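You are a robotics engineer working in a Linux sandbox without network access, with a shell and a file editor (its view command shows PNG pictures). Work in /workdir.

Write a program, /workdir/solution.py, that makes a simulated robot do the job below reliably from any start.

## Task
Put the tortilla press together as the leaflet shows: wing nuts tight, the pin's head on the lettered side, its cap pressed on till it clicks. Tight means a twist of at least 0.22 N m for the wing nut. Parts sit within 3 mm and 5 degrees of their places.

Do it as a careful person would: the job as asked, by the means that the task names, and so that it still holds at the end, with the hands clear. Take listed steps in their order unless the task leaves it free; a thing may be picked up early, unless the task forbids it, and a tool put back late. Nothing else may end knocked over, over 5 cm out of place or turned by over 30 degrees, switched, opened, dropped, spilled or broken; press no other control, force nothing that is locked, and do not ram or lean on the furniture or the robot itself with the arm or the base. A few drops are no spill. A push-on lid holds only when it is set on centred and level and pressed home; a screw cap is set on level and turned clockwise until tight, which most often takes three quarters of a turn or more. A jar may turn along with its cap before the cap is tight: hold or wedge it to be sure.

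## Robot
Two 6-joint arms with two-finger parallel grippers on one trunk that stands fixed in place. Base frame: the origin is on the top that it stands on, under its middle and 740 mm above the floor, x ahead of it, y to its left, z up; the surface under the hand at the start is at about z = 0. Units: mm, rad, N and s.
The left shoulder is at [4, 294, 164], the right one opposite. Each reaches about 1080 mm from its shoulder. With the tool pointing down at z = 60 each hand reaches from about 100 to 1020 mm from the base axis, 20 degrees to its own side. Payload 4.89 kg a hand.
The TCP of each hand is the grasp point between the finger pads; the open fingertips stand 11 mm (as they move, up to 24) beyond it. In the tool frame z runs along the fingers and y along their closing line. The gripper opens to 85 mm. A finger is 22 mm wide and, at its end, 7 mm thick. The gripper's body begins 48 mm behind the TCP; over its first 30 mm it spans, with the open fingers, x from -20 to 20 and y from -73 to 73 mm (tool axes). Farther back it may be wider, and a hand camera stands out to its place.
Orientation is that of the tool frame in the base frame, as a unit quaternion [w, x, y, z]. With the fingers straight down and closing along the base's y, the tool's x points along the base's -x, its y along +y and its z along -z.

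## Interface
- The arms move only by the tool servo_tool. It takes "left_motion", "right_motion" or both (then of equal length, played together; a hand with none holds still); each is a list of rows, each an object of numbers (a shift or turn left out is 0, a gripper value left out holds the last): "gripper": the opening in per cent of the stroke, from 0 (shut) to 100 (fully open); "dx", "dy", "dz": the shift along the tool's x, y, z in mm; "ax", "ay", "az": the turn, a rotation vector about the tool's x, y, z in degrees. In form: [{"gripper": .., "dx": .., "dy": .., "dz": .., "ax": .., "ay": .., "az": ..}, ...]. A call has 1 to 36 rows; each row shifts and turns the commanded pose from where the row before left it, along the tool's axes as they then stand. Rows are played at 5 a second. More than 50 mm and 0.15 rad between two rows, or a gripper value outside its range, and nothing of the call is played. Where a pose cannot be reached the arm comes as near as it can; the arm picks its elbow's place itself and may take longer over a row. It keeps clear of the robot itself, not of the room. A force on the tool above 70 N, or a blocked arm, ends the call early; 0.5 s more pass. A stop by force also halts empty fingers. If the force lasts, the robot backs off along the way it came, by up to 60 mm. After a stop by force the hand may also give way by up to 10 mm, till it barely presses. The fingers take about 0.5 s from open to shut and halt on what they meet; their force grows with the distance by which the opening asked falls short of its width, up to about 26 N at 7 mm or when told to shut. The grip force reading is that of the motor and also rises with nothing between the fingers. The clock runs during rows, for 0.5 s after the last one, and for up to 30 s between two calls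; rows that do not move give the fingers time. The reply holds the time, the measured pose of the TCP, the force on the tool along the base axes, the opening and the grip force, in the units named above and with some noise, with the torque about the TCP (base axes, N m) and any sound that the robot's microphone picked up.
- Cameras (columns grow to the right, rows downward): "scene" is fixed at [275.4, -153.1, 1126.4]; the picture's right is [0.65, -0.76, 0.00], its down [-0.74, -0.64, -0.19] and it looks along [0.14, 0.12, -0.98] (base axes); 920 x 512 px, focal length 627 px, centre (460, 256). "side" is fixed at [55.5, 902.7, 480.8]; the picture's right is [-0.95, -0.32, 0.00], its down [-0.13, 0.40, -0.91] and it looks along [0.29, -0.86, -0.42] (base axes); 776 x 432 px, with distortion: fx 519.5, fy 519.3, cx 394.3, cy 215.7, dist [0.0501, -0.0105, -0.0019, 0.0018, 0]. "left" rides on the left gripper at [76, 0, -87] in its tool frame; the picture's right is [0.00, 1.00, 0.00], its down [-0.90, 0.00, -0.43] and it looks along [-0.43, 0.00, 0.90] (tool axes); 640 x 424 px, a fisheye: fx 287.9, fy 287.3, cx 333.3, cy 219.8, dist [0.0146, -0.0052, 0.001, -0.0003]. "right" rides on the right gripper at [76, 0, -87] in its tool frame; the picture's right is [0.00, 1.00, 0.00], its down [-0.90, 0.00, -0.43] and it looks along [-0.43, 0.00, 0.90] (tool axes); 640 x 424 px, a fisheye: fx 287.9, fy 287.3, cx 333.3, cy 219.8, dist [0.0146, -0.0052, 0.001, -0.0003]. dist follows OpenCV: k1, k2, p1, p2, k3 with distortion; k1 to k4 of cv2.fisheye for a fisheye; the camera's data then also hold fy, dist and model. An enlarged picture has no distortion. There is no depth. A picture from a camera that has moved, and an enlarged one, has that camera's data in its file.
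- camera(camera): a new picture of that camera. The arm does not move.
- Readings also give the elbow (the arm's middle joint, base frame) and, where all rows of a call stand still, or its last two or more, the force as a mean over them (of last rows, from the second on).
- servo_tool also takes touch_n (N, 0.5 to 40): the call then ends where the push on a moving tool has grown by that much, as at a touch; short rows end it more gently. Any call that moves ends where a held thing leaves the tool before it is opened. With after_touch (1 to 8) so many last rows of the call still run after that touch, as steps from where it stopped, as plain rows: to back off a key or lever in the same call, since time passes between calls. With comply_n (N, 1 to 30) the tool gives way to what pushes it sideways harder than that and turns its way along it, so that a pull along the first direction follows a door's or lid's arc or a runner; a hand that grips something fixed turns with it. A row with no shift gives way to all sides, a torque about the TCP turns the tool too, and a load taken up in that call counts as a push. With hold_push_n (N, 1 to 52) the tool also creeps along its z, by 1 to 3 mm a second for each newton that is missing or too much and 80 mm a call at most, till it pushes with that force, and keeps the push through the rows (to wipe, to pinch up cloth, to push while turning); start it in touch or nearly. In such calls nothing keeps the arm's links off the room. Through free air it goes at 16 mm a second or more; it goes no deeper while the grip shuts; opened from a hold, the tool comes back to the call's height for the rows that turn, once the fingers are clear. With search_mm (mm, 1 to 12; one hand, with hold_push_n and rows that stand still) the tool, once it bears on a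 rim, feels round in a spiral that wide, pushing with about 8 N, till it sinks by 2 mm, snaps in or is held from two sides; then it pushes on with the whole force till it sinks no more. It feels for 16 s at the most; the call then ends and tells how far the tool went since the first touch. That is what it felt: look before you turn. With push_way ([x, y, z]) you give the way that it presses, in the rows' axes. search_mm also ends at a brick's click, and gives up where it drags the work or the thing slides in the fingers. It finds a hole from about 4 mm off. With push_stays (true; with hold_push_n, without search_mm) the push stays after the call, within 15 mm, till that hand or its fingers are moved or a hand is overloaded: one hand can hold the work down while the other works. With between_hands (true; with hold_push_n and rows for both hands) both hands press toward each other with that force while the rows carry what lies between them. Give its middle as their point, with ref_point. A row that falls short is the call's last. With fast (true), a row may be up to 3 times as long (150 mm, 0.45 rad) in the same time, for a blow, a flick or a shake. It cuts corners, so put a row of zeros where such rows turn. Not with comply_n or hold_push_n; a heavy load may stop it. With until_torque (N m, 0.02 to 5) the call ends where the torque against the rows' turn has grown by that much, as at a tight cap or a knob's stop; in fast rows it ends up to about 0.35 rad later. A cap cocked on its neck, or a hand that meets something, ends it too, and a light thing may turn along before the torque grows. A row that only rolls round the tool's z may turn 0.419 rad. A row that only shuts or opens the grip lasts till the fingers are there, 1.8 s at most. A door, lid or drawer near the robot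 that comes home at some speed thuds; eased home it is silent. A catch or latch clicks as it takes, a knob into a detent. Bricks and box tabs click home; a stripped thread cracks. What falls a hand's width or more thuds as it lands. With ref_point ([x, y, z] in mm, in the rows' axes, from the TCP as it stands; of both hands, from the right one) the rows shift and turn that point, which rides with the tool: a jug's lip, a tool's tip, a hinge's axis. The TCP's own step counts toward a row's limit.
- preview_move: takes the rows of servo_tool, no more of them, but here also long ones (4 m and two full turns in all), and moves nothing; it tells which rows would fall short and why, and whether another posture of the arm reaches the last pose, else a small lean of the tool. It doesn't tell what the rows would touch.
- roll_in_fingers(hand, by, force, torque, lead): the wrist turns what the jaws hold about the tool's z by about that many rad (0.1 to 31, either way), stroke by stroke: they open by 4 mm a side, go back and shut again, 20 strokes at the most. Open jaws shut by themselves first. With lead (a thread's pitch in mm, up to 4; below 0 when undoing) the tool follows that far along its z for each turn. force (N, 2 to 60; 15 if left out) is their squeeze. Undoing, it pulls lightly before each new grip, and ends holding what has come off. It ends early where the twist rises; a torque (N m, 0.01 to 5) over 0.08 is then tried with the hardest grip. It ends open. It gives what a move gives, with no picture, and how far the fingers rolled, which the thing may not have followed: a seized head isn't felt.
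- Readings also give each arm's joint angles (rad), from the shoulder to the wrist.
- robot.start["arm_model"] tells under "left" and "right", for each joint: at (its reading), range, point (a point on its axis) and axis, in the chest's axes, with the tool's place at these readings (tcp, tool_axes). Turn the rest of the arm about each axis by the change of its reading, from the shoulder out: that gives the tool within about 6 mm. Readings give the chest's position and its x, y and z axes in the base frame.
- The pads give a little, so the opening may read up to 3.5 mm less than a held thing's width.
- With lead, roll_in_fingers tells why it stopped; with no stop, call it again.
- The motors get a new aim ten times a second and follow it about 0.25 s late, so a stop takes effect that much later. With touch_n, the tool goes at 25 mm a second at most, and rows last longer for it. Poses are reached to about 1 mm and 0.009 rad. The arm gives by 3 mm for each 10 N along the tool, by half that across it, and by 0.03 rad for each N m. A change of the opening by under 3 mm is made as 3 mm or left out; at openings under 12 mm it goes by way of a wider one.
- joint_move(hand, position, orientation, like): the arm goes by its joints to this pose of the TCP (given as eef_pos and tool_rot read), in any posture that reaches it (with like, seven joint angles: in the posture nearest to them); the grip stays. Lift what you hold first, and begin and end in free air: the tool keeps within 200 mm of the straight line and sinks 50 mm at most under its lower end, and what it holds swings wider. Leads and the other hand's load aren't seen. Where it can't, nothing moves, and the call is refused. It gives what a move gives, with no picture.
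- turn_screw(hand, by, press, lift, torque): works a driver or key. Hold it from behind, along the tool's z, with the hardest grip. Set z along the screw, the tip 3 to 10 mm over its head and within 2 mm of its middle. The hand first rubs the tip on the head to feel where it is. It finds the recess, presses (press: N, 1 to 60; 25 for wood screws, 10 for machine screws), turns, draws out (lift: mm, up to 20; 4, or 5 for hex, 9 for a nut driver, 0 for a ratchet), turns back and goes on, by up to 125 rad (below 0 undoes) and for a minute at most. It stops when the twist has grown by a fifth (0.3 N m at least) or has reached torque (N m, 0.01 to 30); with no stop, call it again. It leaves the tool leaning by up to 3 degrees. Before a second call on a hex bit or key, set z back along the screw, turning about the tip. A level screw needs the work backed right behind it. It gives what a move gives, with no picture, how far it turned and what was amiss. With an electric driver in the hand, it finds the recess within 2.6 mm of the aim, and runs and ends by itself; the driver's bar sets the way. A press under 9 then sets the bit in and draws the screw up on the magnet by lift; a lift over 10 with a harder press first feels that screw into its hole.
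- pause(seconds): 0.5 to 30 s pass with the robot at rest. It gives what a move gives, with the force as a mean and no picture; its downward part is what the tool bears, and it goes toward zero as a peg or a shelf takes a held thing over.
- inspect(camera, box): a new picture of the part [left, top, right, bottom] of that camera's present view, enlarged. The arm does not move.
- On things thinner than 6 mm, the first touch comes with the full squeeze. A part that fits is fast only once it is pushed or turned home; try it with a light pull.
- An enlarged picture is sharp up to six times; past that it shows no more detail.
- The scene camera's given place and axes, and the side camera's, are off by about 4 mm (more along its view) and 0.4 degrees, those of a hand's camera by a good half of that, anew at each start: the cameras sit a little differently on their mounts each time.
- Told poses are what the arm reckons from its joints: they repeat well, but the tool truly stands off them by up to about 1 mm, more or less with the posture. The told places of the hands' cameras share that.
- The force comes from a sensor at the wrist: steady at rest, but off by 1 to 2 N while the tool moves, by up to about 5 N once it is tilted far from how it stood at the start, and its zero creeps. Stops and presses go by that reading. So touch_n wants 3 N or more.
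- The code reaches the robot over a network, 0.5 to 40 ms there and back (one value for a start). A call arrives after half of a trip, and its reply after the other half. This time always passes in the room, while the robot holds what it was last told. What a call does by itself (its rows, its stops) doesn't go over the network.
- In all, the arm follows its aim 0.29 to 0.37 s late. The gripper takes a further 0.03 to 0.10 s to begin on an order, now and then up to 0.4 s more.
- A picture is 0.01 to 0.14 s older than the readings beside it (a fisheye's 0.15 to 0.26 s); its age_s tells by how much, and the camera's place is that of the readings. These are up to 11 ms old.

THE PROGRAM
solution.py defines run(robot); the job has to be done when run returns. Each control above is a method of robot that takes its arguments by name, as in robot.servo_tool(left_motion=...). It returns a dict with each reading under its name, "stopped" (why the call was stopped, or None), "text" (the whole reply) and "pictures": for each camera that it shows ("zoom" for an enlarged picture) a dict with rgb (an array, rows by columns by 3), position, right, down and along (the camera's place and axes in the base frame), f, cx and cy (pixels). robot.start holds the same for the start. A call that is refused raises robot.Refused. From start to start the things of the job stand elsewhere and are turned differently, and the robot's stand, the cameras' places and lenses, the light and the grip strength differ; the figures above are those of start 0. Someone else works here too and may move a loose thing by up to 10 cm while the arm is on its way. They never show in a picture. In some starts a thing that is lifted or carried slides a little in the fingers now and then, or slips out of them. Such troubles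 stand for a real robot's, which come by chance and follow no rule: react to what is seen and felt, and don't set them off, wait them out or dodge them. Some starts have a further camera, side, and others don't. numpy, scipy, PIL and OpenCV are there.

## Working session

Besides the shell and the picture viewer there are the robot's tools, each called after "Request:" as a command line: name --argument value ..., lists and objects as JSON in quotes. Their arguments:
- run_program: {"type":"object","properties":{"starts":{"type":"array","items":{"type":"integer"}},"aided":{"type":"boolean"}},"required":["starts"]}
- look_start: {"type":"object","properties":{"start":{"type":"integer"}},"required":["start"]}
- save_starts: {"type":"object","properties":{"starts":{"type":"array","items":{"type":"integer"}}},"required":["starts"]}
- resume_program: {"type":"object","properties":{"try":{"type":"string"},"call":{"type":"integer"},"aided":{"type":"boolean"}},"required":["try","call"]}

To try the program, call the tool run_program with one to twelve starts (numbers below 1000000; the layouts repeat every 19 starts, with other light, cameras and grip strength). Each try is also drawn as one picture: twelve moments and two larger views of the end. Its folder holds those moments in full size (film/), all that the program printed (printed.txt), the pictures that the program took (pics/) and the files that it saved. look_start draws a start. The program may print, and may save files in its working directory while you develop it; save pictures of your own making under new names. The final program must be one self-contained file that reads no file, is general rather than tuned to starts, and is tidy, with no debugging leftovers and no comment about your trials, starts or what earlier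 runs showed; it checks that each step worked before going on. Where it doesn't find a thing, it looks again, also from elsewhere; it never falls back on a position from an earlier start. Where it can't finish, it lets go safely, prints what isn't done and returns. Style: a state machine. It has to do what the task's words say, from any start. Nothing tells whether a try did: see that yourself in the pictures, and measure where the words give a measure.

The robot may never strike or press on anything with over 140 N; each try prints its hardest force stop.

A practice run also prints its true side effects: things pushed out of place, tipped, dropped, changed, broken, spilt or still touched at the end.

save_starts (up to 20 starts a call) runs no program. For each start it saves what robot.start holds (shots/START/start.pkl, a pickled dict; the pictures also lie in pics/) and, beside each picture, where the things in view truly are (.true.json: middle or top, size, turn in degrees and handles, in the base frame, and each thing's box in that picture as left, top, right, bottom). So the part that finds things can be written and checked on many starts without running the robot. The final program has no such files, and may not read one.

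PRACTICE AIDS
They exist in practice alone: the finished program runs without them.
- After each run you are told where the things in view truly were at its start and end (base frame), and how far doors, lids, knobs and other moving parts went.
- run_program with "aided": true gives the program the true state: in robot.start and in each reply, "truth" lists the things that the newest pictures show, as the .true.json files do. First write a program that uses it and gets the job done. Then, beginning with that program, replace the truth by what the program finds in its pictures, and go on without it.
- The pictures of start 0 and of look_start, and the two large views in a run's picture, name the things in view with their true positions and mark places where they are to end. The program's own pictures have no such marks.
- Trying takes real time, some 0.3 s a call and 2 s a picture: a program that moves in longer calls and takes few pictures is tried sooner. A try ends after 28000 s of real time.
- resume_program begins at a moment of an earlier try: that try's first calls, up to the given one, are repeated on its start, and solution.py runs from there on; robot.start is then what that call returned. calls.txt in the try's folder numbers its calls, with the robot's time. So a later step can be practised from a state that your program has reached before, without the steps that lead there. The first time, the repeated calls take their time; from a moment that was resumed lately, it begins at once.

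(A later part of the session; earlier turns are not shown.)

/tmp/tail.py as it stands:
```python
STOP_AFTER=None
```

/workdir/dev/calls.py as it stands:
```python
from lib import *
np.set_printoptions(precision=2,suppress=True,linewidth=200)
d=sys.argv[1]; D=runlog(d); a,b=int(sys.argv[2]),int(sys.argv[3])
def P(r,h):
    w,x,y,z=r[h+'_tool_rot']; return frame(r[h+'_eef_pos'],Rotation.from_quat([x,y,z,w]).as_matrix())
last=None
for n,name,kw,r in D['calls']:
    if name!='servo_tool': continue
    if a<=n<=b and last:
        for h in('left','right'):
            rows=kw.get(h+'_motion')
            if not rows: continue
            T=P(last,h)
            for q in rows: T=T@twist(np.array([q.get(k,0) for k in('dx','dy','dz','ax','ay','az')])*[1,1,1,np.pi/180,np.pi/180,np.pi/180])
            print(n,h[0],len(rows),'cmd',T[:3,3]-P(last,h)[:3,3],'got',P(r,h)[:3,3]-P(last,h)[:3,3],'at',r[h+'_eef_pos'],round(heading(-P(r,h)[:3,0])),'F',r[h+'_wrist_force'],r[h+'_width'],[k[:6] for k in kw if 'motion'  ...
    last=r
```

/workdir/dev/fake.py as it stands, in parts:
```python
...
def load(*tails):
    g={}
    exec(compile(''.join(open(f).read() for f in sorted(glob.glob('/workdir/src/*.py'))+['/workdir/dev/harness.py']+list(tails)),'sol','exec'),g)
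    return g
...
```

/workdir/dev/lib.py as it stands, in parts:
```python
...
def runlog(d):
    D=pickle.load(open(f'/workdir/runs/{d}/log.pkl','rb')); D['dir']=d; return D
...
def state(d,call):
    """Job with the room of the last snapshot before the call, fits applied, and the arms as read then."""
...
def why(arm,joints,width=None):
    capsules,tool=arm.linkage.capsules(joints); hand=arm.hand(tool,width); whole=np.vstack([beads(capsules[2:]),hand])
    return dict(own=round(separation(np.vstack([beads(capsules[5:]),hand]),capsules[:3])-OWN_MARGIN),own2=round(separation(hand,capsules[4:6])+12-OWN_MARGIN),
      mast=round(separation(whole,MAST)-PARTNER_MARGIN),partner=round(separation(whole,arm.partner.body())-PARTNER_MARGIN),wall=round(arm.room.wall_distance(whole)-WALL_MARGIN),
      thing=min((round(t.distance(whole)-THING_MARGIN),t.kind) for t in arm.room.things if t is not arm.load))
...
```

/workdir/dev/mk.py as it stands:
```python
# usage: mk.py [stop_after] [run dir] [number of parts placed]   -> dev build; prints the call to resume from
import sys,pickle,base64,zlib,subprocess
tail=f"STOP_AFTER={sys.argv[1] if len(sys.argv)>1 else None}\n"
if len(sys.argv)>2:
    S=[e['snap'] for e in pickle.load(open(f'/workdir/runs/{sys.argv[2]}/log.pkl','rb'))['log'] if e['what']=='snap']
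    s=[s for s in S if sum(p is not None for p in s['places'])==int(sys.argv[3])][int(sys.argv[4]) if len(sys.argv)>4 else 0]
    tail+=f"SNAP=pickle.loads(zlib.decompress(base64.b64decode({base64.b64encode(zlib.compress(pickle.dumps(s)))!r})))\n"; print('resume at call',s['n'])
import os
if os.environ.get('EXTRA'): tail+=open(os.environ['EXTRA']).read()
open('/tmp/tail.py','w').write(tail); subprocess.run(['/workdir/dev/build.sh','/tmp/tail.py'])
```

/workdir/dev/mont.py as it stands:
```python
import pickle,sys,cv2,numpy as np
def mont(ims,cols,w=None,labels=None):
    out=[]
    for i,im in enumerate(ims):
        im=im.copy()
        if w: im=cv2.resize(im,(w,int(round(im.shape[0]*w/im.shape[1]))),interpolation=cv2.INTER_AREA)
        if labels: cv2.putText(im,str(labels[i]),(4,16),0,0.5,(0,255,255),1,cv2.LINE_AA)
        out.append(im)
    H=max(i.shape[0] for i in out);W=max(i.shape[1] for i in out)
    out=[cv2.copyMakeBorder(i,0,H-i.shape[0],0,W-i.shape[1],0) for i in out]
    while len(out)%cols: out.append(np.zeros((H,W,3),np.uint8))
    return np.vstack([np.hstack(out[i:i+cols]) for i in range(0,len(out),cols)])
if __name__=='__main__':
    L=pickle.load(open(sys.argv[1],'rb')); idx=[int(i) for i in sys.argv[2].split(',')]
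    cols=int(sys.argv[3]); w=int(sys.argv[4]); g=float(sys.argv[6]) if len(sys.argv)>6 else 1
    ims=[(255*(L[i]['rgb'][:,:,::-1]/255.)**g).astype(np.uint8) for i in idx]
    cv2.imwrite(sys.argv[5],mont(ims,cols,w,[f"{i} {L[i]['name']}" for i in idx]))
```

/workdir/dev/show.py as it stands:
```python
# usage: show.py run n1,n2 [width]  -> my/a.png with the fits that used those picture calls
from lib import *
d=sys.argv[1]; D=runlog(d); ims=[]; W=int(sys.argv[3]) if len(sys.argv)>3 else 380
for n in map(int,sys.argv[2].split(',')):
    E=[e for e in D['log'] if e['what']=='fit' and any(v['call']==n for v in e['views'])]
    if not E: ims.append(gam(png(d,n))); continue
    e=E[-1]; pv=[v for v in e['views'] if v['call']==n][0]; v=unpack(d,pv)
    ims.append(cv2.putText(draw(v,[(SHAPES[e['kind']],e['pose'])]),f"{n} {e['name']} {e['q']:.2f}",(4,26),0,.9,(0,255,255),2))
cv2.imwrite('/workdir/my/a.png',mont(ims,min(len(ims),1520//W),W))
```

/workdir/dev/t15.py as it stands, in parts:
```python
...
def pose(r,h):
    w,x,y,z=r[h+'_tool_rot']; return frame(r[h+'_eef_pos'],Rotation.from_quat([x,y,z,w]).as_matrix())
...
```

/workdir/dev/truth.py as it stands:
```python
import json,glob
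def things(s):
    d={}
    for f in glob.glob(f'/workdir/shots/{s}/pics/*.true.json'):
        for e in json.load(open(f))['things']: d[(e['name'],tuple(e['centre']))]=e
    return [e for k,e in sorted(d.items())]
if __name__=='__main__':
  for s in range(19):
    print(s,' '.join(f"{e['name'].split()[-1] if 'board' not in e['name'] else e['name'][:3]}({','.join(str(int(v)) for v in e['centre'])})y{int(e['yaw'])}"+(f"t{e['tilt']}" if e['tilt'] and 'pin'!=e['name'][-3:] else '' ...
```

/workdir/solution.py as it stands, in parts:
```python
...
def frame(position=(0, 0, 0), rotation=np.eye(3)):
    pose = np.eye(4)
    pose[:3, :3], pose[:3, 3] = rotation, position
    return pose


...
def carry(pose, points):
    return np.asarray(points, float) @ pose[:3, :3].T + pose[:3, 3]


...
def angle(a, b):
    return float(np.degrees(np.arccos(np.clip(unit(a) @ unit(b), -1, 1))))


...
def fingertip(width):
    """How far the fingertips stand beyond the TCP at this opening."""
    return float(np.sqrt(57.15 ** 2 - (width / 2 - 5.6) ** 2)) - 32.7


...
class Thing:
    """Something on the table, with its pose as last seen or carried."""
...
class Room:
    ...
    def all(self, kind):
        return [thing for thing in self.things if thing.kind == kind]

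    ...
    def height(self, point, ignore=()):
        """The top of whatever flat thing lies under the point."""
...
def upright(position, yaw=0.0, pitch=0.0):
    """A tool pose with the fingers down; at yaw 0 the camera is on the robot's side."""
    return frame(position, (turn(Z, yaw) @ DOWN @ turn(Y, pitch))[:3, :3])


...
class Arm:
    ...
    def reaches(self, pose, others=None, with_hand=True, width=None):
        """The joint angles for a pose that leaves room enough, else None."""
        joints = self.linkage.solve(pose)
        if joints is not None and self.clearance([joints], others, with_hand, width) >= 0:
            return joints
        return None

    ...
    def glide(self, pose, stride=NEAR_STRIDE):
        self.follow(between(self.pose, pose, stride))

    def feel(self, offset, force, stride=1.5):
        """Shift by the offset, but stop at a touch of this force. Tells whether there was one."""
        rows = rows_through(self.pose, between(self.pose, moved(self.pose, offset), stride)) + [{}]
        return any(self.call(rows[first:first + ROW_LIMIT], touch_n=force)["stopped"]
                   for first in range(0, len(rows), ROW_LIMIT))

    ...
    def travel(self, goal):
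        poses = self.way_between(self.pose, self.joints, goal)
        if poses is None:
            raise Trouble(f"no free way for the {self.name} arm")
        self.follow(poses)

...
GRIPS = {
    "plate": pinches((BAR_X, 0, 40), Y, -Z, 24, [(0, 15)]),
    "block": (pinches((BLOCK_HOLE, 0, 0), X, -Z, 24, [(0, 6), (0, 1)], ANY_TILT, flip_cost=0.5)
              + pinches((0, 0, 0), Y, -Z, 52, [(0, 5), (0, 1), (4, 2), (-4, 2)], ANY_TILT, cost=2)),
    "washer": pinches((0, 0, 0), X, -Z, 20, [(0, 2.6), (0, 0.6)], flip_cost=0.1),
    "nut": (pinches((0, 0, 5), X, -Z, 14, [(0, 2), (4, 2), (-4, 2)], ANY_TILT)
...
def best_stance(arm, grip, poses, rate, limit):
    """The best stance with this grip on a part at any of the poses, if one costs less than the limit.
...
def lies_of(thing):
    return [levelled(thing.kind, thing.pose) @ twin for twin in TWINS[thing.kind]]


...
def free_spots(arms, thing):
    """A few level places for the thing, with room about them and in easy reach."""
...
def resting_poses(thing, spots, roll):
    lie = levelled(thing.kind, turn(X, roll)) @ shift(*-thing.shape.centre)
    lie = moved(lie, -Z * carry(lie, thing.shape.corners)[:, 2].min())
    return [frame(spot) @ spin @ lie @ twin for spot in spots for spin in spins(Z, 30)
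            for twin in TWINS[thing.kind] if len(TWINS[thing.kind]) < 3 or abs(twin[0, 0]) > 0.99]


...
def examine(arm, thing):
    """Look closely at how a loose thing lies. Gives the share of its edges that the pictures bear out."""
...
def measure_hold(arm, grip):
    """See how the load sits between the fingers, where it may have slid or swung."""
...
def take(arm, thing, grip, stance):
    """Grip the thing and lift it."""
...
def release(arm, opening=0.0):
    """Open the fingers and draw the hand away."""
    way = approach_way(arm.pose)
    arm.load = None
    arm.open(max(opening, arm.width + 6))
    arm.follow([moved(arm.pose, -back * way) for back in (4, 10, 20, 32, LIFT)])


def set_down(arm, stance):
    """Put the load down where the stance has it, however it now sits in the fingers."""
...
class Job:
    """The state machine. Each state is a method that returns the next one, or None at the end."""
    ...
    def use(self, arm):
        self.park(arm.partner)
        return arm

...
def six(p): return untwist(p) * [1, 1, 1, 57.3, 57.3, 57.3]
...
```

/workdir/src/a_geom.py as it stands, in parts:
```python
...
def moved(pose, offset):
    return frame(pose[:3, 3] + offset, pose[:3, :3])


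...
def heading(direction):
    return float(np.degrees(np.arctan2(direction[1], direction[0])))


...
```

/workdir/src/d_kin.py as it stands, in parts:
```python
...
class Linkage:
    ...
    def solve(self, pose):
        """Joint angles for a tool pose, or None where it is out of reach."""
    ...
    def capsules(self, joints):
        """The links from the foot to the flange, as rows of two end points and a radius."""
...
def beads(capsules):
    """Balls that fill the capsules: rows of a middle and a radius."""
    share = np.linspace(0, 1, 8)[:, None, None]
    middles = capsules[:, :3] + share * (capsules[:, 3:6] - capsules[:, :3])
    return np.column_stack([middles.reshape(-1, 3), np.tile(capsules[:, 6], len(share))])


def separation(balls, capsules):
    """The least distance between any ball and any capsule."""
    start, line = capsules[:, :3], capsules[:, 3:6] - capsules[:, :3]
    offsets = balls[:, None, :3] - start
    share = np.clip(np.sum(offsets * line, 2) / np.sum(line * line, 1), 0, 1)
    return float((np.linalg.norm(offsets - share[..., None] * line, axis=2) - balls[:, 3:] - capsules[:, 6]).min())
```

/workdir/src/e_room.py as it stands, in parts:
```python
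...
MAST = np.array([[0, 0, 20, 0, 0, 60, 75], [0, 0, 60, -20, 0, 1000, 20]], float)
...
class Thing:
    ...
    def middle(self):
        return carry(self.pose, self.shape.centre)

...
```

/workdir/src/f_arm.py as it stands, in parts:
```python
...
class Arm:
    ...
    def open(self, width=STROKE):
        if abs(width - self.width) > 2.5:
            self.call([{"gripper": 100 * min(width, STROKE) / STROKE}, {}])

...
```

```bash
cd /workdir/dev; python3 calls.py 019_start17 397 422; python3 - <<'E'
from lib import *
D=runlog('019_start17')
for n,name,kw,r in D['calls']:
    if n in(407,410,411,422): print(n,r['text'][:900],'\n')
job=state('019_start17',409)
for t in job.room.things: print(t.kind,t.middle.round(),round(heading(t.pose[:3,0])))
print(job.room.front,job.room.right)
E
```

```text
398 l 2 cmd [0. 0. 0.] got [ 0.  -0.1 -0.1] at [392.6, 177.6, 167.5] -90 F [-0.5, -0.1, 0.5] 44.5 [] [51.76470588235294] 
399 l 11 cmd [-125.38  264.94  -81.11] got [-125.7  264.9  -81. ] at [266.9, 442.5, 86.5] -89 F [1.0, 0.5, -1.1] 44.5 []  
402 l 2 cmd [0. 0. 0.] got [0. 0. 0.] at [266.9, 442.5, 86.5] -89 F [1.0, 0.4, -1.3] 36.5 [] [42.35294117647059] 
403 l 5 cmd [  0.26   0.7  -22.88] got [ -0.1   0.  -22.4] at [266.8, 442.5, 64.1] -90 F [0.2, 0.5, -1.1] 36.5 []  
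404 l 7 cmd [ 0.21  0.53 -0.36] got [ 0.   0.9 -0.4] at [266.8, 443.4, 63.7] -90 F [0.4, 0.0, -1.3] 36.5 []  
405 l 16 cmd [  0.03   0.   -22.08] got [  0.1  -0.6 -22.2] at [266.9, 442.8, 41.5] -90 F [-0.1, 0.3, -1.1] 36.5 ['touch_']  
406 l 3 cmd [0. 0. 0.] got [-0.1  0.   0. ] at [266.8, 442.8, 41.5] -90 F [-0.2, 0.0, -0.3] 22.1 [] [0] 
407 l 10 cmd [-0.07 -0.   45.  ] got [ 0.2  0.4 44.6] at [267.0, 443.2, 86.1] -90 F [0.8, 0.2, -2.6] 22.1 []  
410 l 22 cmd [ 125.37 -318.14   81.1 ] got [ 0.7 -0.4 21.3] at [267.7, 442.8, 107.4] -90 F [0.0, 0.4, -2.6] 22.1 []  
411 l 20 cmd [ -0.53   0.41 -41.32] got [0.  0.1 0. ] at [267.7, 442.9, 107.4] -90 F [0.1, 0.7, -2.5] 22.1 []  
412 l 20 cmd [ -0.53   0.31 -41.32] got [0. 0. 0.] at [267.7, 442.9, 107.4] -90 F [0.2, 0.7, -2.3] 22.1 []  
413 l 20 cmd [ -0.53   0.31 -41.32] got [0. 0. 0.] at [267.7, 442.9, 107.4] -90 F [0.0, 0.8, -2.2] 22.1 []  
414 l 20 cmd [ -0.53   0.31 -41.32] got [0. 0. 0.] at [267.7, 442.9, 107.4] -90 F [0.1, 0.7, -2.4] 22.1 []  
415 l 20 cmd [ -0.53   0.31 -41.32] got [0. 0. 0.] at [267.7, 442.9, 107.4] -90 F [0.0, 0.6, -2.4] 22.1 []  
416 l 20 cmd [ -0.53   0.31 -41.32] got [0. 0. 0.] at [267.7, 442.9, 107.4] -90 F [0.3, 0.8, -2.5] 22.1 []  
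417 l 36 cmd [  0.     0.   -53.76] got [ -0.3  -1.  -52.7] at [267.4, 441.9, 54.7] -90 F [0.4, 0.3, -2.2] 22.1 ['touch_']  
418 l 17 cmd [  0.     0.   -23.89] got [  0.4  -0.6 -13.2] at [267.8, 441.3, 41.5] -90 F [-0.1, 1.0, -1.7] 22.1 ['touch_']  STOP
419 l 4 cmd [-0.   0.   0.5] got [ 0.2 -0.1  0.6] at [268.0, 441.2, 42.1] -90 F [-0.5, 0.9, -2.5] 22.1 []  
420 l 2 cmd [0. 0. 0.] got [ 0.   0.  -0.1] at [268.0, 441.2, 42.0] -90 F [-0.3, 1.1, -1.7] 28.5 [] [33.05882352941177] 
421 l 8 cmd [-0.46 -0.01 45.  ] got [-0.5 -0.3 44.9] at [267.5, 440.9, 86.9] -90 F [0.6, 0.4, -2.0] 28.5 []  
422 l 22 cmd [ 78.5 -20.9 363.1] got [ 0.1 -0.2 12.9] at [267.6, 440.7, 99.8] -90 F [0.3, 0.3, -1.8] 28.5 []  
407 t: 757.0
left_eef_pos: [267.0, 443.2, 86.1]
left_tool_rot: [0.187, 0.68, 0.686, -0.177]
left_wrist_force: [0.8, 0.2, -2.6]
left_mean force: [0.5, 0.0, -2.07]
left_wrist_torque: [-0.06, 0.12, -0.07]
left_width: 22.1
left_gripper_force: 23.8
left_joint angles: [-1.183, -0.562, 0.0, 2.615, 1.567, 1.368, -2.796]
left_elbow: [-19.2, 207.1, 524.1]
right_eef_pos: [345.7, -379.3, 450.2]
right_tool_rot: [-0.002, 0.002, 1.0, -0.002]
right_wrist_force: [0.2, 1.1, -0.6]
right_mean force: [-0.11, 1.22, -0.44]
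right_wrist_torque: [-0.14, 0.0, -0.01]
right_width: 46.1
right_gripper_force: 0.1
right_joint angles: [-0.335, -0.499, 0.0, 1.662, 1.161, 1.576, -0.333]
right_elbow: [-129.0, -345.9, 537.2]
left joints allow a turn about the tool's z of: [0.175, 0.0]
chest position: [0.2, -0.1, 163.9]
chest axes: [[1.0, 0.0, 0.0], [0.0, 1.0, 0.0], [0.0, 0.0, 1.0]] 

410 t: 758.3
left_eef_pos: [267.7, 442.8, 107.4]
left_tool_rot: [0.187, 0.68, 0.686, -0.178]
left_wrist_force: [0.0, 0.4, -2.6]
left_wrist_torque: [-0.11, 0.03, -0.03]
left_width: 22.1
left_gripper_force: 23.9
left_joint angles: [-1.18, -0.6, 0.0, 2.566, 1.484, 1.365, -2.793]
left_elbow: [-25.1, 195.1, 515.1]
left hand out of reach, approached as far as the arm can: row 2 (row 2: the arm would meet the robot's body; short by 22.0 mm and 0.0 rad)
right_eef_pos: [345.7, -379.3, 450.2]
right_tool_rot: [-0.002, 0.002, 1.0, -0.002]
right_wrist_force: [-0.2, 0.7, -0.4]
right_wrist_torque: [-0.1, -0.06, -0.02]
right_width: 46.1
right_gripper_force: 0.1
right_joint angles: [-0.335, -0.497, 0.0, 1.662, 1.161, 1.576, -0.333]
right_elbow: [-129.1, -346.9, 537.1]
left joints allow a turn about the tool's z of: [0.175, 0.0]
chest position: [0.2, -0.1, 163.9]
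chest axes: [[1.0, 0.0, 0.0], [0.0, 1.0, 0.0], 

411 t: 759.2
left_eef_pos: [267.7, 442.9, 107.4]
left_tool_rot: [0.187, 0.68, 0.686, -0.177]
left_wrist_force: [0.1, 0.7, -2.5]
left_wrist_torque: [-0.13, 0.04, -0.04]
left_width: 22.1
left_gripper_force: 24.1
left_joint angles: [-1.18, -0.6, 0.0, 2.567, 1.484, 1.367, -2.793]
left_elbow: [-25.1, 195.1, 515.1]
left hand out of reach, approached as far as the arm can: row 1 (row 1: the arm would meet the robot's body; short by 23.0 mm and 0.0 rad)
right_eef_pos: [345.7, -379.3, 450.2]
right_tool_rot: [-0.002, 0.002, 1.0, -0.002]
right_wrist_force: [-0.3, 1.3, -0.3]
right_wrist_torque: [-0.18, -0.07, 0.0]
right_width: 46.1
right_gripper_force: 0.1
right_joint angles: [-0.335, -0.497, 0.0, 1.662, 1.161, 1.576, -0.333]
right_elbow: [-129.1, -346.0, 537.2]
left joints allow a turn about the tool's z of: [0.175, 0.0]
chest position: [0.2, -0.1, 163.9]
chest axes: [[1.0, 0.0, 0.0], [0.0, 1.0, 0.0],  

422 t: 780.2
left_eef_pos: [267.6, 440.7, 99.8]
left_tool_rot: [0.186, 0.68, 0.686, -0.177]
left_wrist_force: [0.3, 0.3, -1.8]
left_wrist_torque: [-0.14, 0.06, -0.02]
left_width: 28.5
left_gripper_force: 0.0
left_joint angles: [-1.176, -0.595, 0.0, 2.585, 1.51, 1.365, -2.789]
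left_elbow: [-25.0, 197.2, 516.0]
left hand out of reach, approached as far as the arm can: row 1 (row 1: the arm would meet the robot's body; short by 10.0 mm and 0.0 rad)
right_eef_pos: [345.7, -379.3, 450.2]
right_tool_rot: [-0.002, 0.002, 1.0, -0.002]
right_wrist_force: [0.1, 1.3, -0.3]
right_wrist_torque: [-0.18, 0.0, -0.01]
right_width: 46.1
right_gripper_force: 0.0
right_joint angles: [-0.335, -0.497, 0.0, 1.662, 1.161, 1.578, -0.333]
right_elbow: [-128.9, -347.2, 537.0]
left joints allow a turn about the tool's z of: [0.175, 0.0]
chest position: [0.2, -0.1, 163.9]
chest axes: [[1.0, 0.0, 0.0], [0.0, 1.0, 0.0], [ 

base [395.  51.  56.] -88
plate [395.  41.  53.] -88
plate board [379. 379.   5.] -89
fittings board [ 381. -239.   12.] -90
leaflet [622.  58. 135.] 1
lever [268. 378.  67.] -89
washer [455. -81.  49.] -87
washer [343. -85.  49.] -88
pin [ 390. -304.   21.] 90
cap [ 532. -267.    9.] -6
nut [455. -81.  60.] 121
block [454. -68.  36.] -88
block [343. -72.  36.] -88
nut [343. -85.  60.] 70
752.0 -584.0
```

```bash
cd /workdir/dev; python3 - <<'E'
from lib import *
for n in (405,407,410,422):
    job=state('019_start17',n); a=job.arms[0]
    print(n,a.joints,why(a,a.joints))
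    caps,_=a.linkage.capsules(a.joints)
    print([round(separation(beads(caps[i:i+1]),MAST[1:]),1) for i in range(len(caps))])
print(caps)
# what would be the next pose
job=state('019_start17',410); a=job.arms[0]
for dz in (0,22,45):
    j=a.linkage.solve(moved(a.pose,dz*Z)); caps,_=a.linkage.capsules(j); print(dz,j,why(a,j),caps[3])
import re
for d in sorted(glob.glob('/workdir/runs/*/log.pkl')):
    try: D=pickle.load(open(d,'rb'))
    except Exception as e: continue
    if not isinstance(D,dict) or 'calls' not in D: continue
    S=[(c[0],re.findall(r'\(row \d+: ([^)]*)\)',c[3].get('text',''))) for c in D['calls'] if 'out of reach' in c[3].get('text','')]
    if S: print(d,S[:3])
E
```

```text
405 [-1.18 -0.44  2.7   1.78  1.37 -2.8 ] {'own': 2, 'own2': 58, 'mast': 129, 'partner': 310, 'wall': 320, 'thing': (-17, 'lever')}
[336.2, 328.4, 168.1, 153.9, 185.2, 468.4, 458.4, 512.3]
407 [-1.18 -0.56  2.62  1.57  1.37 -2.8 ] {'own': -1, 'own2': 58, 'mast': 82, 'partner': 263, 'wall': 334, 'thing': (9, 'lever')}
[336.2, 328.4, 121.8, 106.7, 141.8, 468.6, 458.6, 512.2]
410 [-1.18 -0.6   2.57  1.48  1.36 -2.79] {'own': -4, 'own2': 58, 'mast': 68, 'partner': 250, 'wall': 339, 'thing': (-13, 'lever')}
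[336.2, 328.0, 108.0, 92.9, 129.9, 469.4, 459.4, 513.6]
422 [-1.18 -0.59  2.58  1.51  1.36 -2.79] {'own': -4, 'own2': 58, 'mast': 69, 'partner': 251, 'wall': 339, 'thing': (-20, 'lever')}
[336.2, 327.6, 108.9, 94.3, 131.9, 467.0, 456.9, 511.3]
[[ 60.2  419.9    0.    60.2  419.9  163.9   68.  ]
 [ 60.2  419.9  163.9  198.66 362.21 163.9   64.  ]
 [187.58 366.82 163.9   95.95 146.91 515.9   52.  ]
 [107.03 142.29 515.9  -20.36 195.37 515.9   62.  ]
 [-24.97 197.29 515.9  112.76 527.83 356.33  46.  ]
 [106.29 530.52 356.33 230.1  478.94 356.33  46.  ]
 [224.98 466.66 363.26 264.21 560.81 310.16  44.  ]
 [263.99 568.24 323.18 265.83 506.26 214.65  42.  ]]
0 [-1.18 -0.6   2.57  1.48  1.37 -2.79] {'own': -4, 'own2': 58, 'mast': 68, 'partner': 250, 'wall': 338, 'thing': (-13, 'lever')} [107.77 141.   514.78 -19.87 193.45 514.78  62.  ]
22 [-1.18 -0.63  2.52  1.4   1.37 -2.79] {'own': -9, 'own2': 58, 'mast': 57, 'partner': 240, 'wall': 329, 'thing': (9, 'lever')} [103.57 130.77 506.95 -24.08 183.21 506.95  62.  ]
45 [-1.18 -0.66  2.46  1.32  1.37 -2.79] {'own': -8, 'own2': 58, 'mast': 49, 'partner': 232, 'wall': 306, 'thing': (20, 'lever')} [100.42 123.12 500.75 -27.22 175.57 500.75  62.  ]
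/workdir/runs/019_start17/log.pkl [(410, ["the arm would meet the robot's body; short by 22.0 mm and 0.0 rad"]), (411, ["the arm would meet the robot's body; short by 23.0 mm and 0.0 rad"]), (412, ["the arm would meet the robot's body; short by 23.0 mm and 0.0 rad"])]
```

View /workdir/start0/pics/000_side.png

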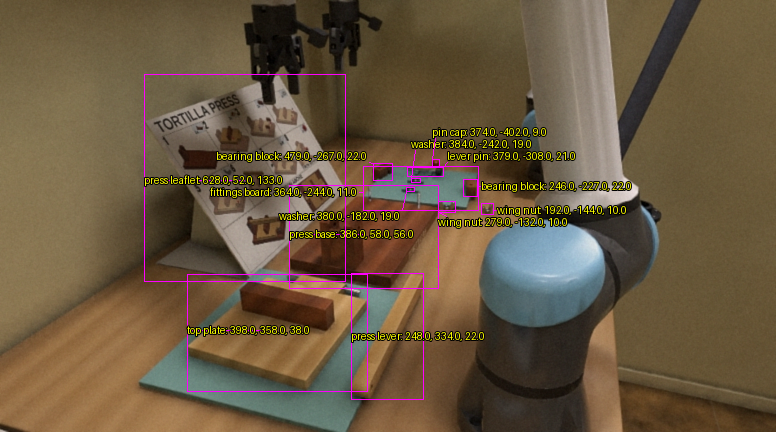

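```bash
cd /workdir; grep -n "" runs/019_start10/trace.txt | sed -n '/washer on the plain/,$p' | cut -c1-330 | head -90; cd dev; python3 calls.py 019_start10 224 236
```

```text
101:inspect call 208 t=376 cpu=45 mem=293 washer on the plain side
102:   examine washer q=0.95 moved [-1.2  0.7  0.1 -0.3 -2.5 42.8] pics [210, 212] 
103:   examine washer q=0.95 moved [-1.   0.5 -0.1 -2.1 -5.3 -1.5] pics [214, 216] 
104:   examine nut q=0.83 moved [ 0.9  1.2  0.6  3.7 -0.2  2.4] pics [218, 220] 
105:make_plan call 220 t=388 cpu=47 mem=293 
106:   plan right staging=False w20 g0.0 take 0.8/2deg/o34 put 1.7/0deg
107:sight_place call 221 t=393 cpu=48 mem=293 
108:   locate_base base q=0.86 moved [-0.1  0.2 -0.6 -0.  -0.  -0. ] pics [223, 225] 
109:pick call 225 t=399 cpu=48 mem=293 
110:   confirm washer q=0.95 moved [-0.1  0.1  0.  -0.1 -0.   0.2] pics [228] 
111:setback: the fingers did not close on the washer
112:recover call 234 t=416 cpu=48 mem=293 
113:survey call 236 t=419 cpu=48 mem=293 
114:    base [364, 64, 56]; plate board [381, 382, 11]; leaflet [621, 56, 137]; lever [270, 383, 12]; fittings board [382, -221, 11]; cap [239, -118, 8]; nut [462, -365, 10]; pin [394, -286, 21]; nut [369, -151, 19]; washer [402, -233, 15]; washer [400, -180, 23]
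115:choose call 247 t=435 cpu=55 mem=325 
116:inspect call 247 t=435 cpu=55 mem=325 washer on the plain side
117:   examine washer q=0.95 moved [-1.3  0.8 -0.7 -4.  -8.3  4. ] pics [250, 252] 
118:   examine pin q=0.78 moved [ 1.3 -0.4 -1.5  2.8 -0.7 -4.7] pics [254, 256] 
119:make_plan call 256 t=451 cpu=56 mem=325 
120:   plan right staging=False w20 g0.7 take 3.5/27deg/o34 put 1.1/0deg
121:sight_place call 257 t=456 cpu=59 mem=325 
122:   locate_base base q=0.80 moved [ 0.2 -0.   0.3  0.   0.  -0.1] pics [259, 261] 
123:pick call 261 t=464 cpu=60 mem=325 
124:   confirm washer q=0.96 moved [-0.2 -0.1  0.1 -0.   0.5  0.9] pics [264] 
125:   [268] row 18 (right hand): the force on the tool changed by as mu 
126:setback: the fingers did not close on the washer
127:recover call 270 t=482 cpu=60 mem=325 
128:survey call 272 t=487 cpu=60 mem=325 
129:    base [365, 64, 56]; plate board [381, 382, 11]; leaflet [621, 56, 137]; lever [270, 383, 12]; fittings board [381, -221, 11]; cap [239, -118, 8]; nut [462, -365, 10]; pin [393, -285, 21]; nut [369, -151, 19]; washer [399, -231, 15]; washer [400, -179, 23]
130:choose call 283 t=502 cpu=62 mem=339 
131:inspect call 283 t=502 cpu=62 mem=339 washer on the plain side
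132:   examine washer q=0.29 moved [ 0.4  7.2 -7.2 34.4 -5.  -2.5] pics [285, 287] 
133:setback: a close look does not show the washer
134:recover call 287 t=509 cpu=62 mem=339 
135:survey call 287 t=509 cpu=62 mem=339 
136:    base [365, 64, 56]; plate board [381, 382, 11]; leaflet [621, 56, 137]; lever [270, 383, 12]; fittings board [381, -221, 11]; cap [239, -118, 8]; nut [462, -365, 10]; pin [393, -285, 21]; nut [369, -151, 19]; washer [399, -231, 15]; washer [283, -16, 35]
137:choose call 298 t=525 cpu=68 mem=339 
138:inspect call 298 t=525 cpu=68 mem=339 washer on the plain side
139:setback: neither hand has a sight of the washer
140:recover call 299 t=532 cpu=68 mem=339 
141:survey call 299 t=532 cpu=68 mem=339 
142:    base [365, 64, 56]; plate board [381, 382, 11]; leaflet [621, 56, 137]; lever [270, 383, 12]; fittings board [381, -221, 11]; cap [239, -118, 8]; nut [462, -365, 10]; pin [393, -285, 21]; nut [369, -151, 19]; washer [399, -231, 15]; washer [274, 245, 11]
143:choose call 309 t=545 cpu=73 mem=339 
144:inspect call 309 t=545 cpu=73 mem=339 washer on the plain side
145:   examine washer q=0.95 moved [-1.5  0.4 -0.1 -5.4 -0.1 44.1] pics [312, 314] 
146:   examine pin q=0.76 moved [ 1.   0.5 -0.6  0.3  0.  -1. ] pics [316, 318] 
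147:make_plan call 318 t=560 cpu=75 mem=339 
148:   plan right staging=False w20 g0.8 take 4.5/27deg/o34 put 1.1/0deg
149:sight_place call 319 t=564 cpu=78 mem=339 
150:   locate_base base q=0.85 moved [-0.4 -0.1  0.3  0.   0.   0. ] pics [321, 323] 
151:pick call 323 t=573 cpu=79 mem=339 
152:   confirm washer q=0.95 moved [-0.4  0.1  0.1  0.3  0.3  0.7] pics [326] 
153:   [329] row 18 (right hand): the force on the tool changed by as mu 
154:setback: the fingers did not close on the washer
155:recover call 331 t=590 cpu=79 mem=339 
156:survey call 333 t=595 cpu=79 mem=339 
157:    base [365, 64, 57]; plate board [381, 382, 11]; leaflet [621, 56, 137]; lever [270, 383, 12]; fittings board [381, -220, 11]; cap [239, -118, 8]; nut [462, -365, 10]; pin [392, -284, 22]; nut [369, -151, 19]; washer [274, 245, 11]; washer [398, -233, 10]
158:choose call 344 t=610 cpu=81 mem=339 
159:inspect call 344 t=610 cpu=81 mem=339 washer on the plain side
160:   examine washer q=0.34 moved [  14.3    9.5   -1.2    5.1  -54.2 -111. ] pics [346, 348] 
161:setback: a close look does not show the washer
162:recover call 348 t=619 cpu=81 mem=339 
163:finish call 348 t=619 cpu=81 mem=339 
164:report call 349 t=623 cpu=81 mem=339 
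165:not done: the washer on the plain side
166:not done: the washer on the lettered side
167:not done: the wing nut on the plain side
168:not done: the wing nut on the lettered side
169:not done: the lever
170:not done: the lever pin
171:not done: the pin cap
172:end t 622.6 calls 349
224 r 5 cmd [-63.87 -35.41 -17.22] got [-64.2 -35.2 -17.7] at [425.1, -67.4, 115.7] 30 F [1.0, 0.3, -0.8] 85.3 []  
226 r 2 cmd [0. 0. 0.] got [ 0.   0.  -0.1] at [425.1, -67.4, 115.6] 30 F [1.0, 0.2, -1.0] 44.1 [] [51.76470588235294] 
227 r 9 cmd [ -26.18 -112.88  -29.55] got [ -26.6 -113.3  -29.3] at [398.5, -180.7, 86.3] -11 F [0.4, -1.0, -0.1] 44.1 []  
229 r 2 cmd [0. 0. 0.] got [0.1 0.  0. ] at [398.6, -180.7, 86.3] -11 F [0.5, -0.8, -0.3] 33.9 [] [40.0] 
230 r 5 cmd [  0.17   0.48 -23.23] got [  0.   -0.3 -23.1] at [398.6, -181.0, 63.2] -11 F [1.8, -0.4, -0.1] 33.9 []  
231 r 7 cmd [ 0.14  0.57 -0.1 ] got [0.5 1.4 0.2] at [399.1, -179.6, 63.4] -11 F [0.1, 0.2, 0.0] 33.9 []  
232 r 7 cmd [-0.23 -0.48 -0.25] got [-0.2 -0.7 -0.8] at [398.9, -180.3, 62.6] -11 F [0.8, 0.5, -0.4] 33.9 []  
233 r 16 cmd [ -0.    -0.   -21.53] got [  0.6   0.1 -21. ] at [399.5, -180.2, 41.6] -11 F [1.2, -0.1, -0.8] 33.9 ['touch_']  
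234 r 3 cmd [0. 0. 0.] got [0. 0. 0.] at [399.5, -180.2, 41.6] -11 F [1.7, 0.3, -0.2] 2.0 [] [0] 
235 r 2 cmd [0. 0. 0.] got [ 0.   0.  -0.1] at [399.5, -180.2, 41.5] -11 F [1.5, 0.3, -0.1] 8.1 [] [9.411764705882353] 
236 r 8 cmd [-0.   -0.02 45.  ] got [-0.7  0.  45. ] at [398.8, -180.2, 86.5] -11 F [1.2, -0.7, -0.7] 8.1 []  
```

```bash
cd /workdir; grep -n "survey" -A1 runs/019_start10/trace.txt | head -5 | cut -c1-400; cd dev; python3 show.py 019_start10 210,214,228,250,264,285,287,346 380; python3 calls.py 019_start10 265 272;  python3 calls.py 019_start10 327 333
```

```text
2:survey call 17 t=16 cpu=1 mem=191 
3-    base [366, 61, 56]; plate [431, 431, 38]; plate board [381, 382, 11]; fittings board [379, -241, 11]; leaflet [621, 56, 137]; lever [270, 383, 12]; washer [399, -181, 19]; washer [399, -241, 19]; pin [391, -306, 22]; cap [239, -118, 8]; nut [366, -167, 20]; nut [464, -365, 10]; block [393, -385, 11]; block [527, -290, 14]
--
9:survey call 31 t=51 cpu=21 mem=293 
10-    base [366, 61, 56]; plate board [381, 382, 11]; fittings board [379, -241, 11]; leaflet [621, 56, 137]; lever [270, 383, 12]; plate [430, 431, 40]; washer [399, -181, 19]; washer [399, -241, 19]; pin [391, -306, 22]; cap [239, -118, 8]; nut [366, -167, 20]; nut [464, -365, 10]; block [393, -385, 11]; block [527, -290, 14]
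265 r 2 cmd [0. 0. 0.] got [ 0.   0.  -0.1] at [401.1, -242.7, 81.0] -89 F [0.0, -0.5, 0.9] 33.9 [] [40.0] 
266 r 5 cmd [ -0.3   -0.25 -22.94] got [ -1.1  -0.9 -22.9] at [400.0, -243.6, 58.1] -89 F [0.2, -0.9, 1.0] 33.9 []  
267 r 7 cmd [ 0.62  0.46 -0.05] got [1.3 0.9 0. ] at [401.3, -242.7, 58.1] -89 F [0.5, -1.7, 0.7] 33.9 []  
268 r 18 cmd [ -0.    -0.   -25.04] got [  0.2   0.  -22.7] at [401.5, -242.7, 35.4] -89 F [0.1, -0.8, 1.1] 33.9 ['touch_']  STOP
269 r 4 cmd [-0.   0.   0.5] got [0. 0. 0.] at [401.5, -242.7, 35.4] -89 F [0.1, -0.6, 0.9] 33.9 []  
270 r 3 cmd [0. 0. 0.] got [-0.1 -0.6  1.4] at [401.4, -243.3, 36.8] -89 F [0.1, -2.3, 4.5] 0.0 [] [0] 
271 r 2 cmd [0. 0. 0.] got [ 0.2 -0.1  0.3] at [401.6, -243.4, 37.1] -89 F [0.5, -1.3, 0.5] 6.7 [] [7.0588235294117645] 
272 r 8 cmd [ 0.1  0.  45. ] got [ 0.2 -0.1 43.7] at [401.8, -243.5, 80.8] -89 F [-0.2, -0.7, 0.7] 6.7 []  
327 r 2 cmd [0. 0. 0.] got [ 0.   0.  -0.1] at [396.6, -241.6, 82.2] -90 F [-0.1, -1.6, 0.9] 34.5 [] [40.0] 
328 r 5 cmd [  0.89   0.01 -24.09] got [  0.4  -0.1 -24.2] at [397.0, -241.7, 58.0] -89 F [0.6, -0.2, 0.9] 33.9 []  
329 r 18 cmd [ -0.     0.   -24.89] got [  0.8  -0.2 -22.4] at [397.8, -241.9, 35.6] -89 F [0.8, -1.3, 1.4] 34.5 ['touch_']  STOP
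330 r 4 cmd [0.  0.  0.5] got [0. 0. 0.] at [397.8, -241.9, 35.6] -89 F [0.9, -1.2, 1.3] 34.5 []  
331 r 3 cmd [0. 0. 0.] got [ 1.1 -0.9  4.1] at [398.9, -242.8, 39.7] -89 F [1.0, -2.2, 13.5] 6.4 [] [0] 
332 r 2 cmd [0. 0. 0.] got [-0.1 -0.4  1.9] at [398.8, -243.2, 41.6] -89 F [0.5, -1.1, 0.5] 11.9 [] [14.588235294117647] 
333 r 8 cmd [ 0.22  0.   45.  ] got [-1.4  1.1 39.4] at [397.4, -242.1, 81.0] -89 F [0.3, -1.1, 1.1] 11.9 []  
```

View /workdir/my/a.png

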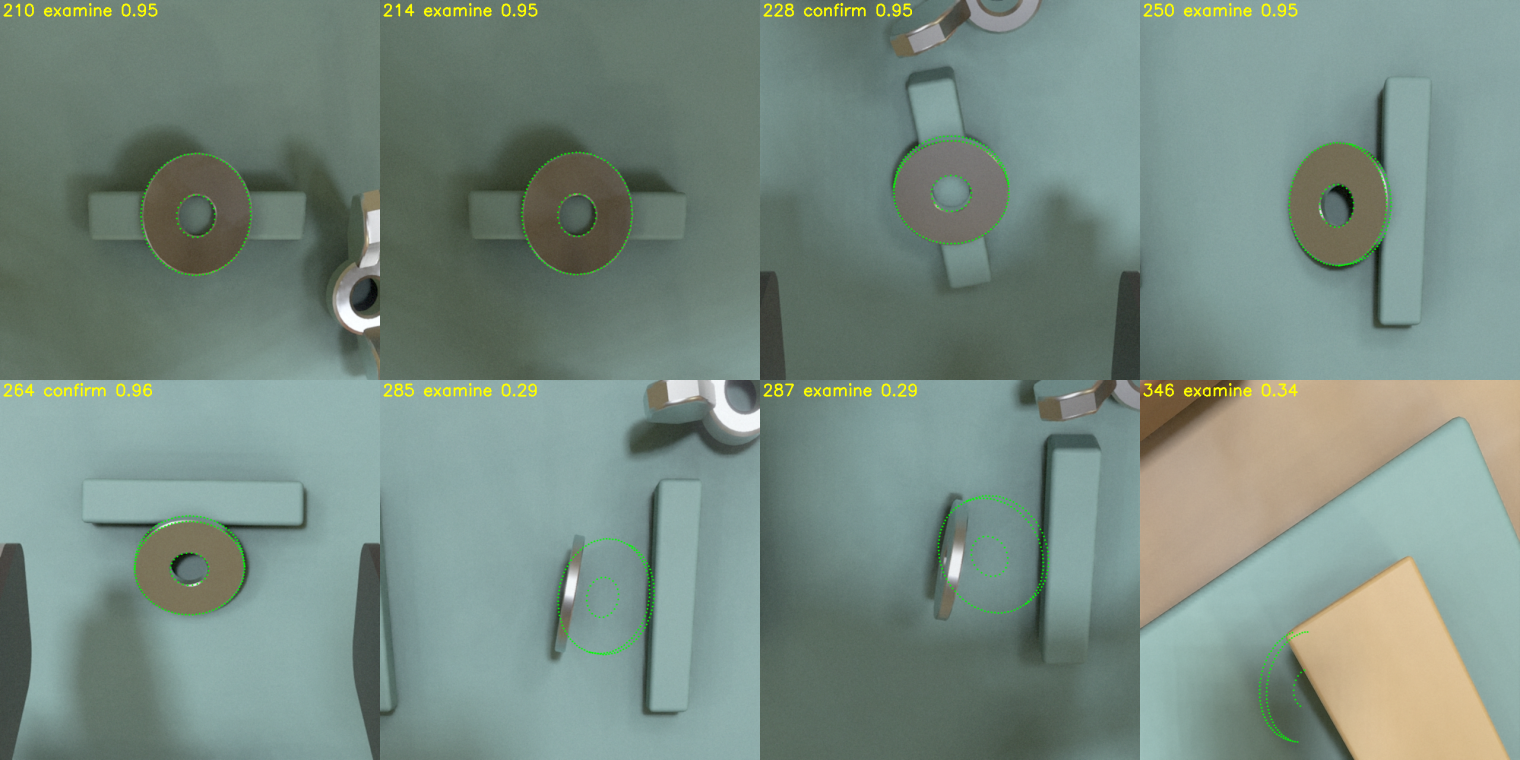

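```bash
cd /workdir; cat dev/build.sh; cat dev/sub.py; cat > dev/ex3.py <<'E'

def _choose(self):
    arm = self.arms[1]
    w = self.room.all('washer')[0]; self.thing = w; self.place = self.places[3]
    spots = free_spots(self.arms, Thing('block', w.pose)); print(spots)
    spot = [s for s in spots if s[1] < 0][0]
    self.use(arm).open(20)
    for pitch in (0, 25, -25, 45):
        pose = upright(spot + 45 * Z, 0, pitch)
        if arm.reaches(pose) is None: print('no', pitch); continue
        arm.travel(pose); arm.feel(-35 * Z, 3.5)
        tip = carry(arm.pose, (0, 0, fingertip(arm.width))); t = np.radians(angle(arm.pose[:3, 2], -Z))
        print('TOUCH', pitch, 'tip z', round(tip[2] - spot[2], 2), 'round', round(6 * np.sin(t) - 5 * (1 - np.cos(t)), 2), 'box', round(11 * np.sin(t), 2), arm.force, arm.width)
        arm.glide(moved(arm.pose, 30 * Z))
    for k in range(6):
        try:
            arm.open(); examine(arm, w); print('WASHER', w.middle, angle(w.pose[:3, 2], Z))
            grip = GRIPS['washer'][0 if k == 0 else 1]
            if k == 0: st = best_stance(arm, grip, lies_of(w), rate_taking, 60)
            else:
                w.pose = frame((*w.middle[:2], self.room.height(w.middle) + 1))
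                st = best_stance(arm, grip, lies_of(w), lambda a, g, t: (0, (34, 27)[k % 2]), 60)
            take(arm, w, grip, st)
            print('HELD', arm.width, six(arm.hold), 'tip', fingertip(arm.width))
            goals = resting_poses(w, [spot + (10 * (k % 2), 0, 0)], 0)
            put = best_stance(arm, grip, goals, lambda a, g, t: (0, 28), 60)
            arm.travel(moved(put.tool, 150 * Z)); measure_hold(arm, grip); print('HELD2', arm.width, six(arm.hold))
            set_down(arm, put)
        except Trouble as e:
            print('TROUBLE', e); release(arm)
    raise Enough
Job.choose = _choose
E
EXTRA=dev/ex3.py python3 dev/mk.py; python3 -c "
import ast;ast.parse(open('/workdir/solution.py').read())"
```

```text
#!/bin/bash
# usage: build.sh [dev tail file]   (no argument: the final program)
cd /workdir
if [ -z "$1" ]; then cat src/*.py > solution.py; else cat src/*.py dev/harness.py "$@" > solution.py; fi
python3 -c "import ast;ast.parse(open('solution.py').read())" && wc -l solution.py
def sub(p,*pairs):
    p='/workdir/'+p; s=open(p).read()
    for a,b in pairs:
        assert s.count(a)==1,(p,a,s.count(a))
        s=s.replace(a,b)
    open(p,'w').write(s)
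2459 solution.py
```

Request:
run_program --starts '[0]'

```text
start 0: the program ran to its end; ended at 240 s after 138 calls; force stops 1, the hardest at 70 N; side effects: none; picture: runs/020_start0/film.png
truly, at the start (base frame, mm): press base middle [386.0, 58.0, 56.0], turned -91.0 degrees; top plate middle [398.0, 358.0, 38.0], turned -93.0 degrees; press lever middle [248.0, 334.0, 22.0], turned -89.0 degrees; lever pin middle [379.0, -308.0, 21.0], turned -86.0 degrees; bearing block middle [246.0, -227.0, 22.0], turned 107.0 degrees; washer middle [380.0, -182.0, 19.0], turned 4.0 degrees; bearing block middle [479.0, -267.0, 22.0], turned 74.0 degrees; washer middle [384.0, -242.0, 19.0], turned 4.0 degrees; pin cap middle [374.0, -402.0, 9.0], turned -112.0 degrees; wing nut middle [279.0, -132.0, 10.0], turned -170.0 degrees; wing nut middle [192.0, -144.0, 10.0], turned 58.0 degrees; press leaflet middle [628.0, 52.0, 133.0], turned -89.0 degrees; fittings board middle [364.0, -244.0, 11.0], turned -86.0 degrees
truly, at the end (base frame, mm): press base middle [386.0, 58.0, 56.0], turned -91.0 degrees; top plate middle [398.0, 358.0, 38.0], turned -93.0 degrees; press lever middle [248.0, 334.0, 22.0], turned -89.0 degrees; lever pin middle [379.0, -308.0, 21.0], turned -86.0 degrees; bearing block middle [246.0, -227.0, 22.0], turned 107.0 degrees; washer middle [519.0, -378.0, 1.0], turned -22.0 degrees; bearing block middle [479.0, -267.0, 22.0], turned 74.0 degrees; washer middle [384.0, -242.0, 19.0], turned 4.0 degrees; pin cap middle [374.0, -402.0, 9.0], turned -112.0 degrees; wing nut middle [279.0, -132.0, 10.0], turned -170.0 degrees; wing nut middle [192.0, -144.0, 10.0], turned 58.0 degrees; fittings board middle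 [364.0, -244.0, 11.0], turned -86.0 degrees; press leaflet middle [628.0, 52.0, 133.0], turned -89.0 degrees; plate board middle [387.0, 373.0, 5.0], turned -89.0 degrees
end t 240.4 calls 138
```

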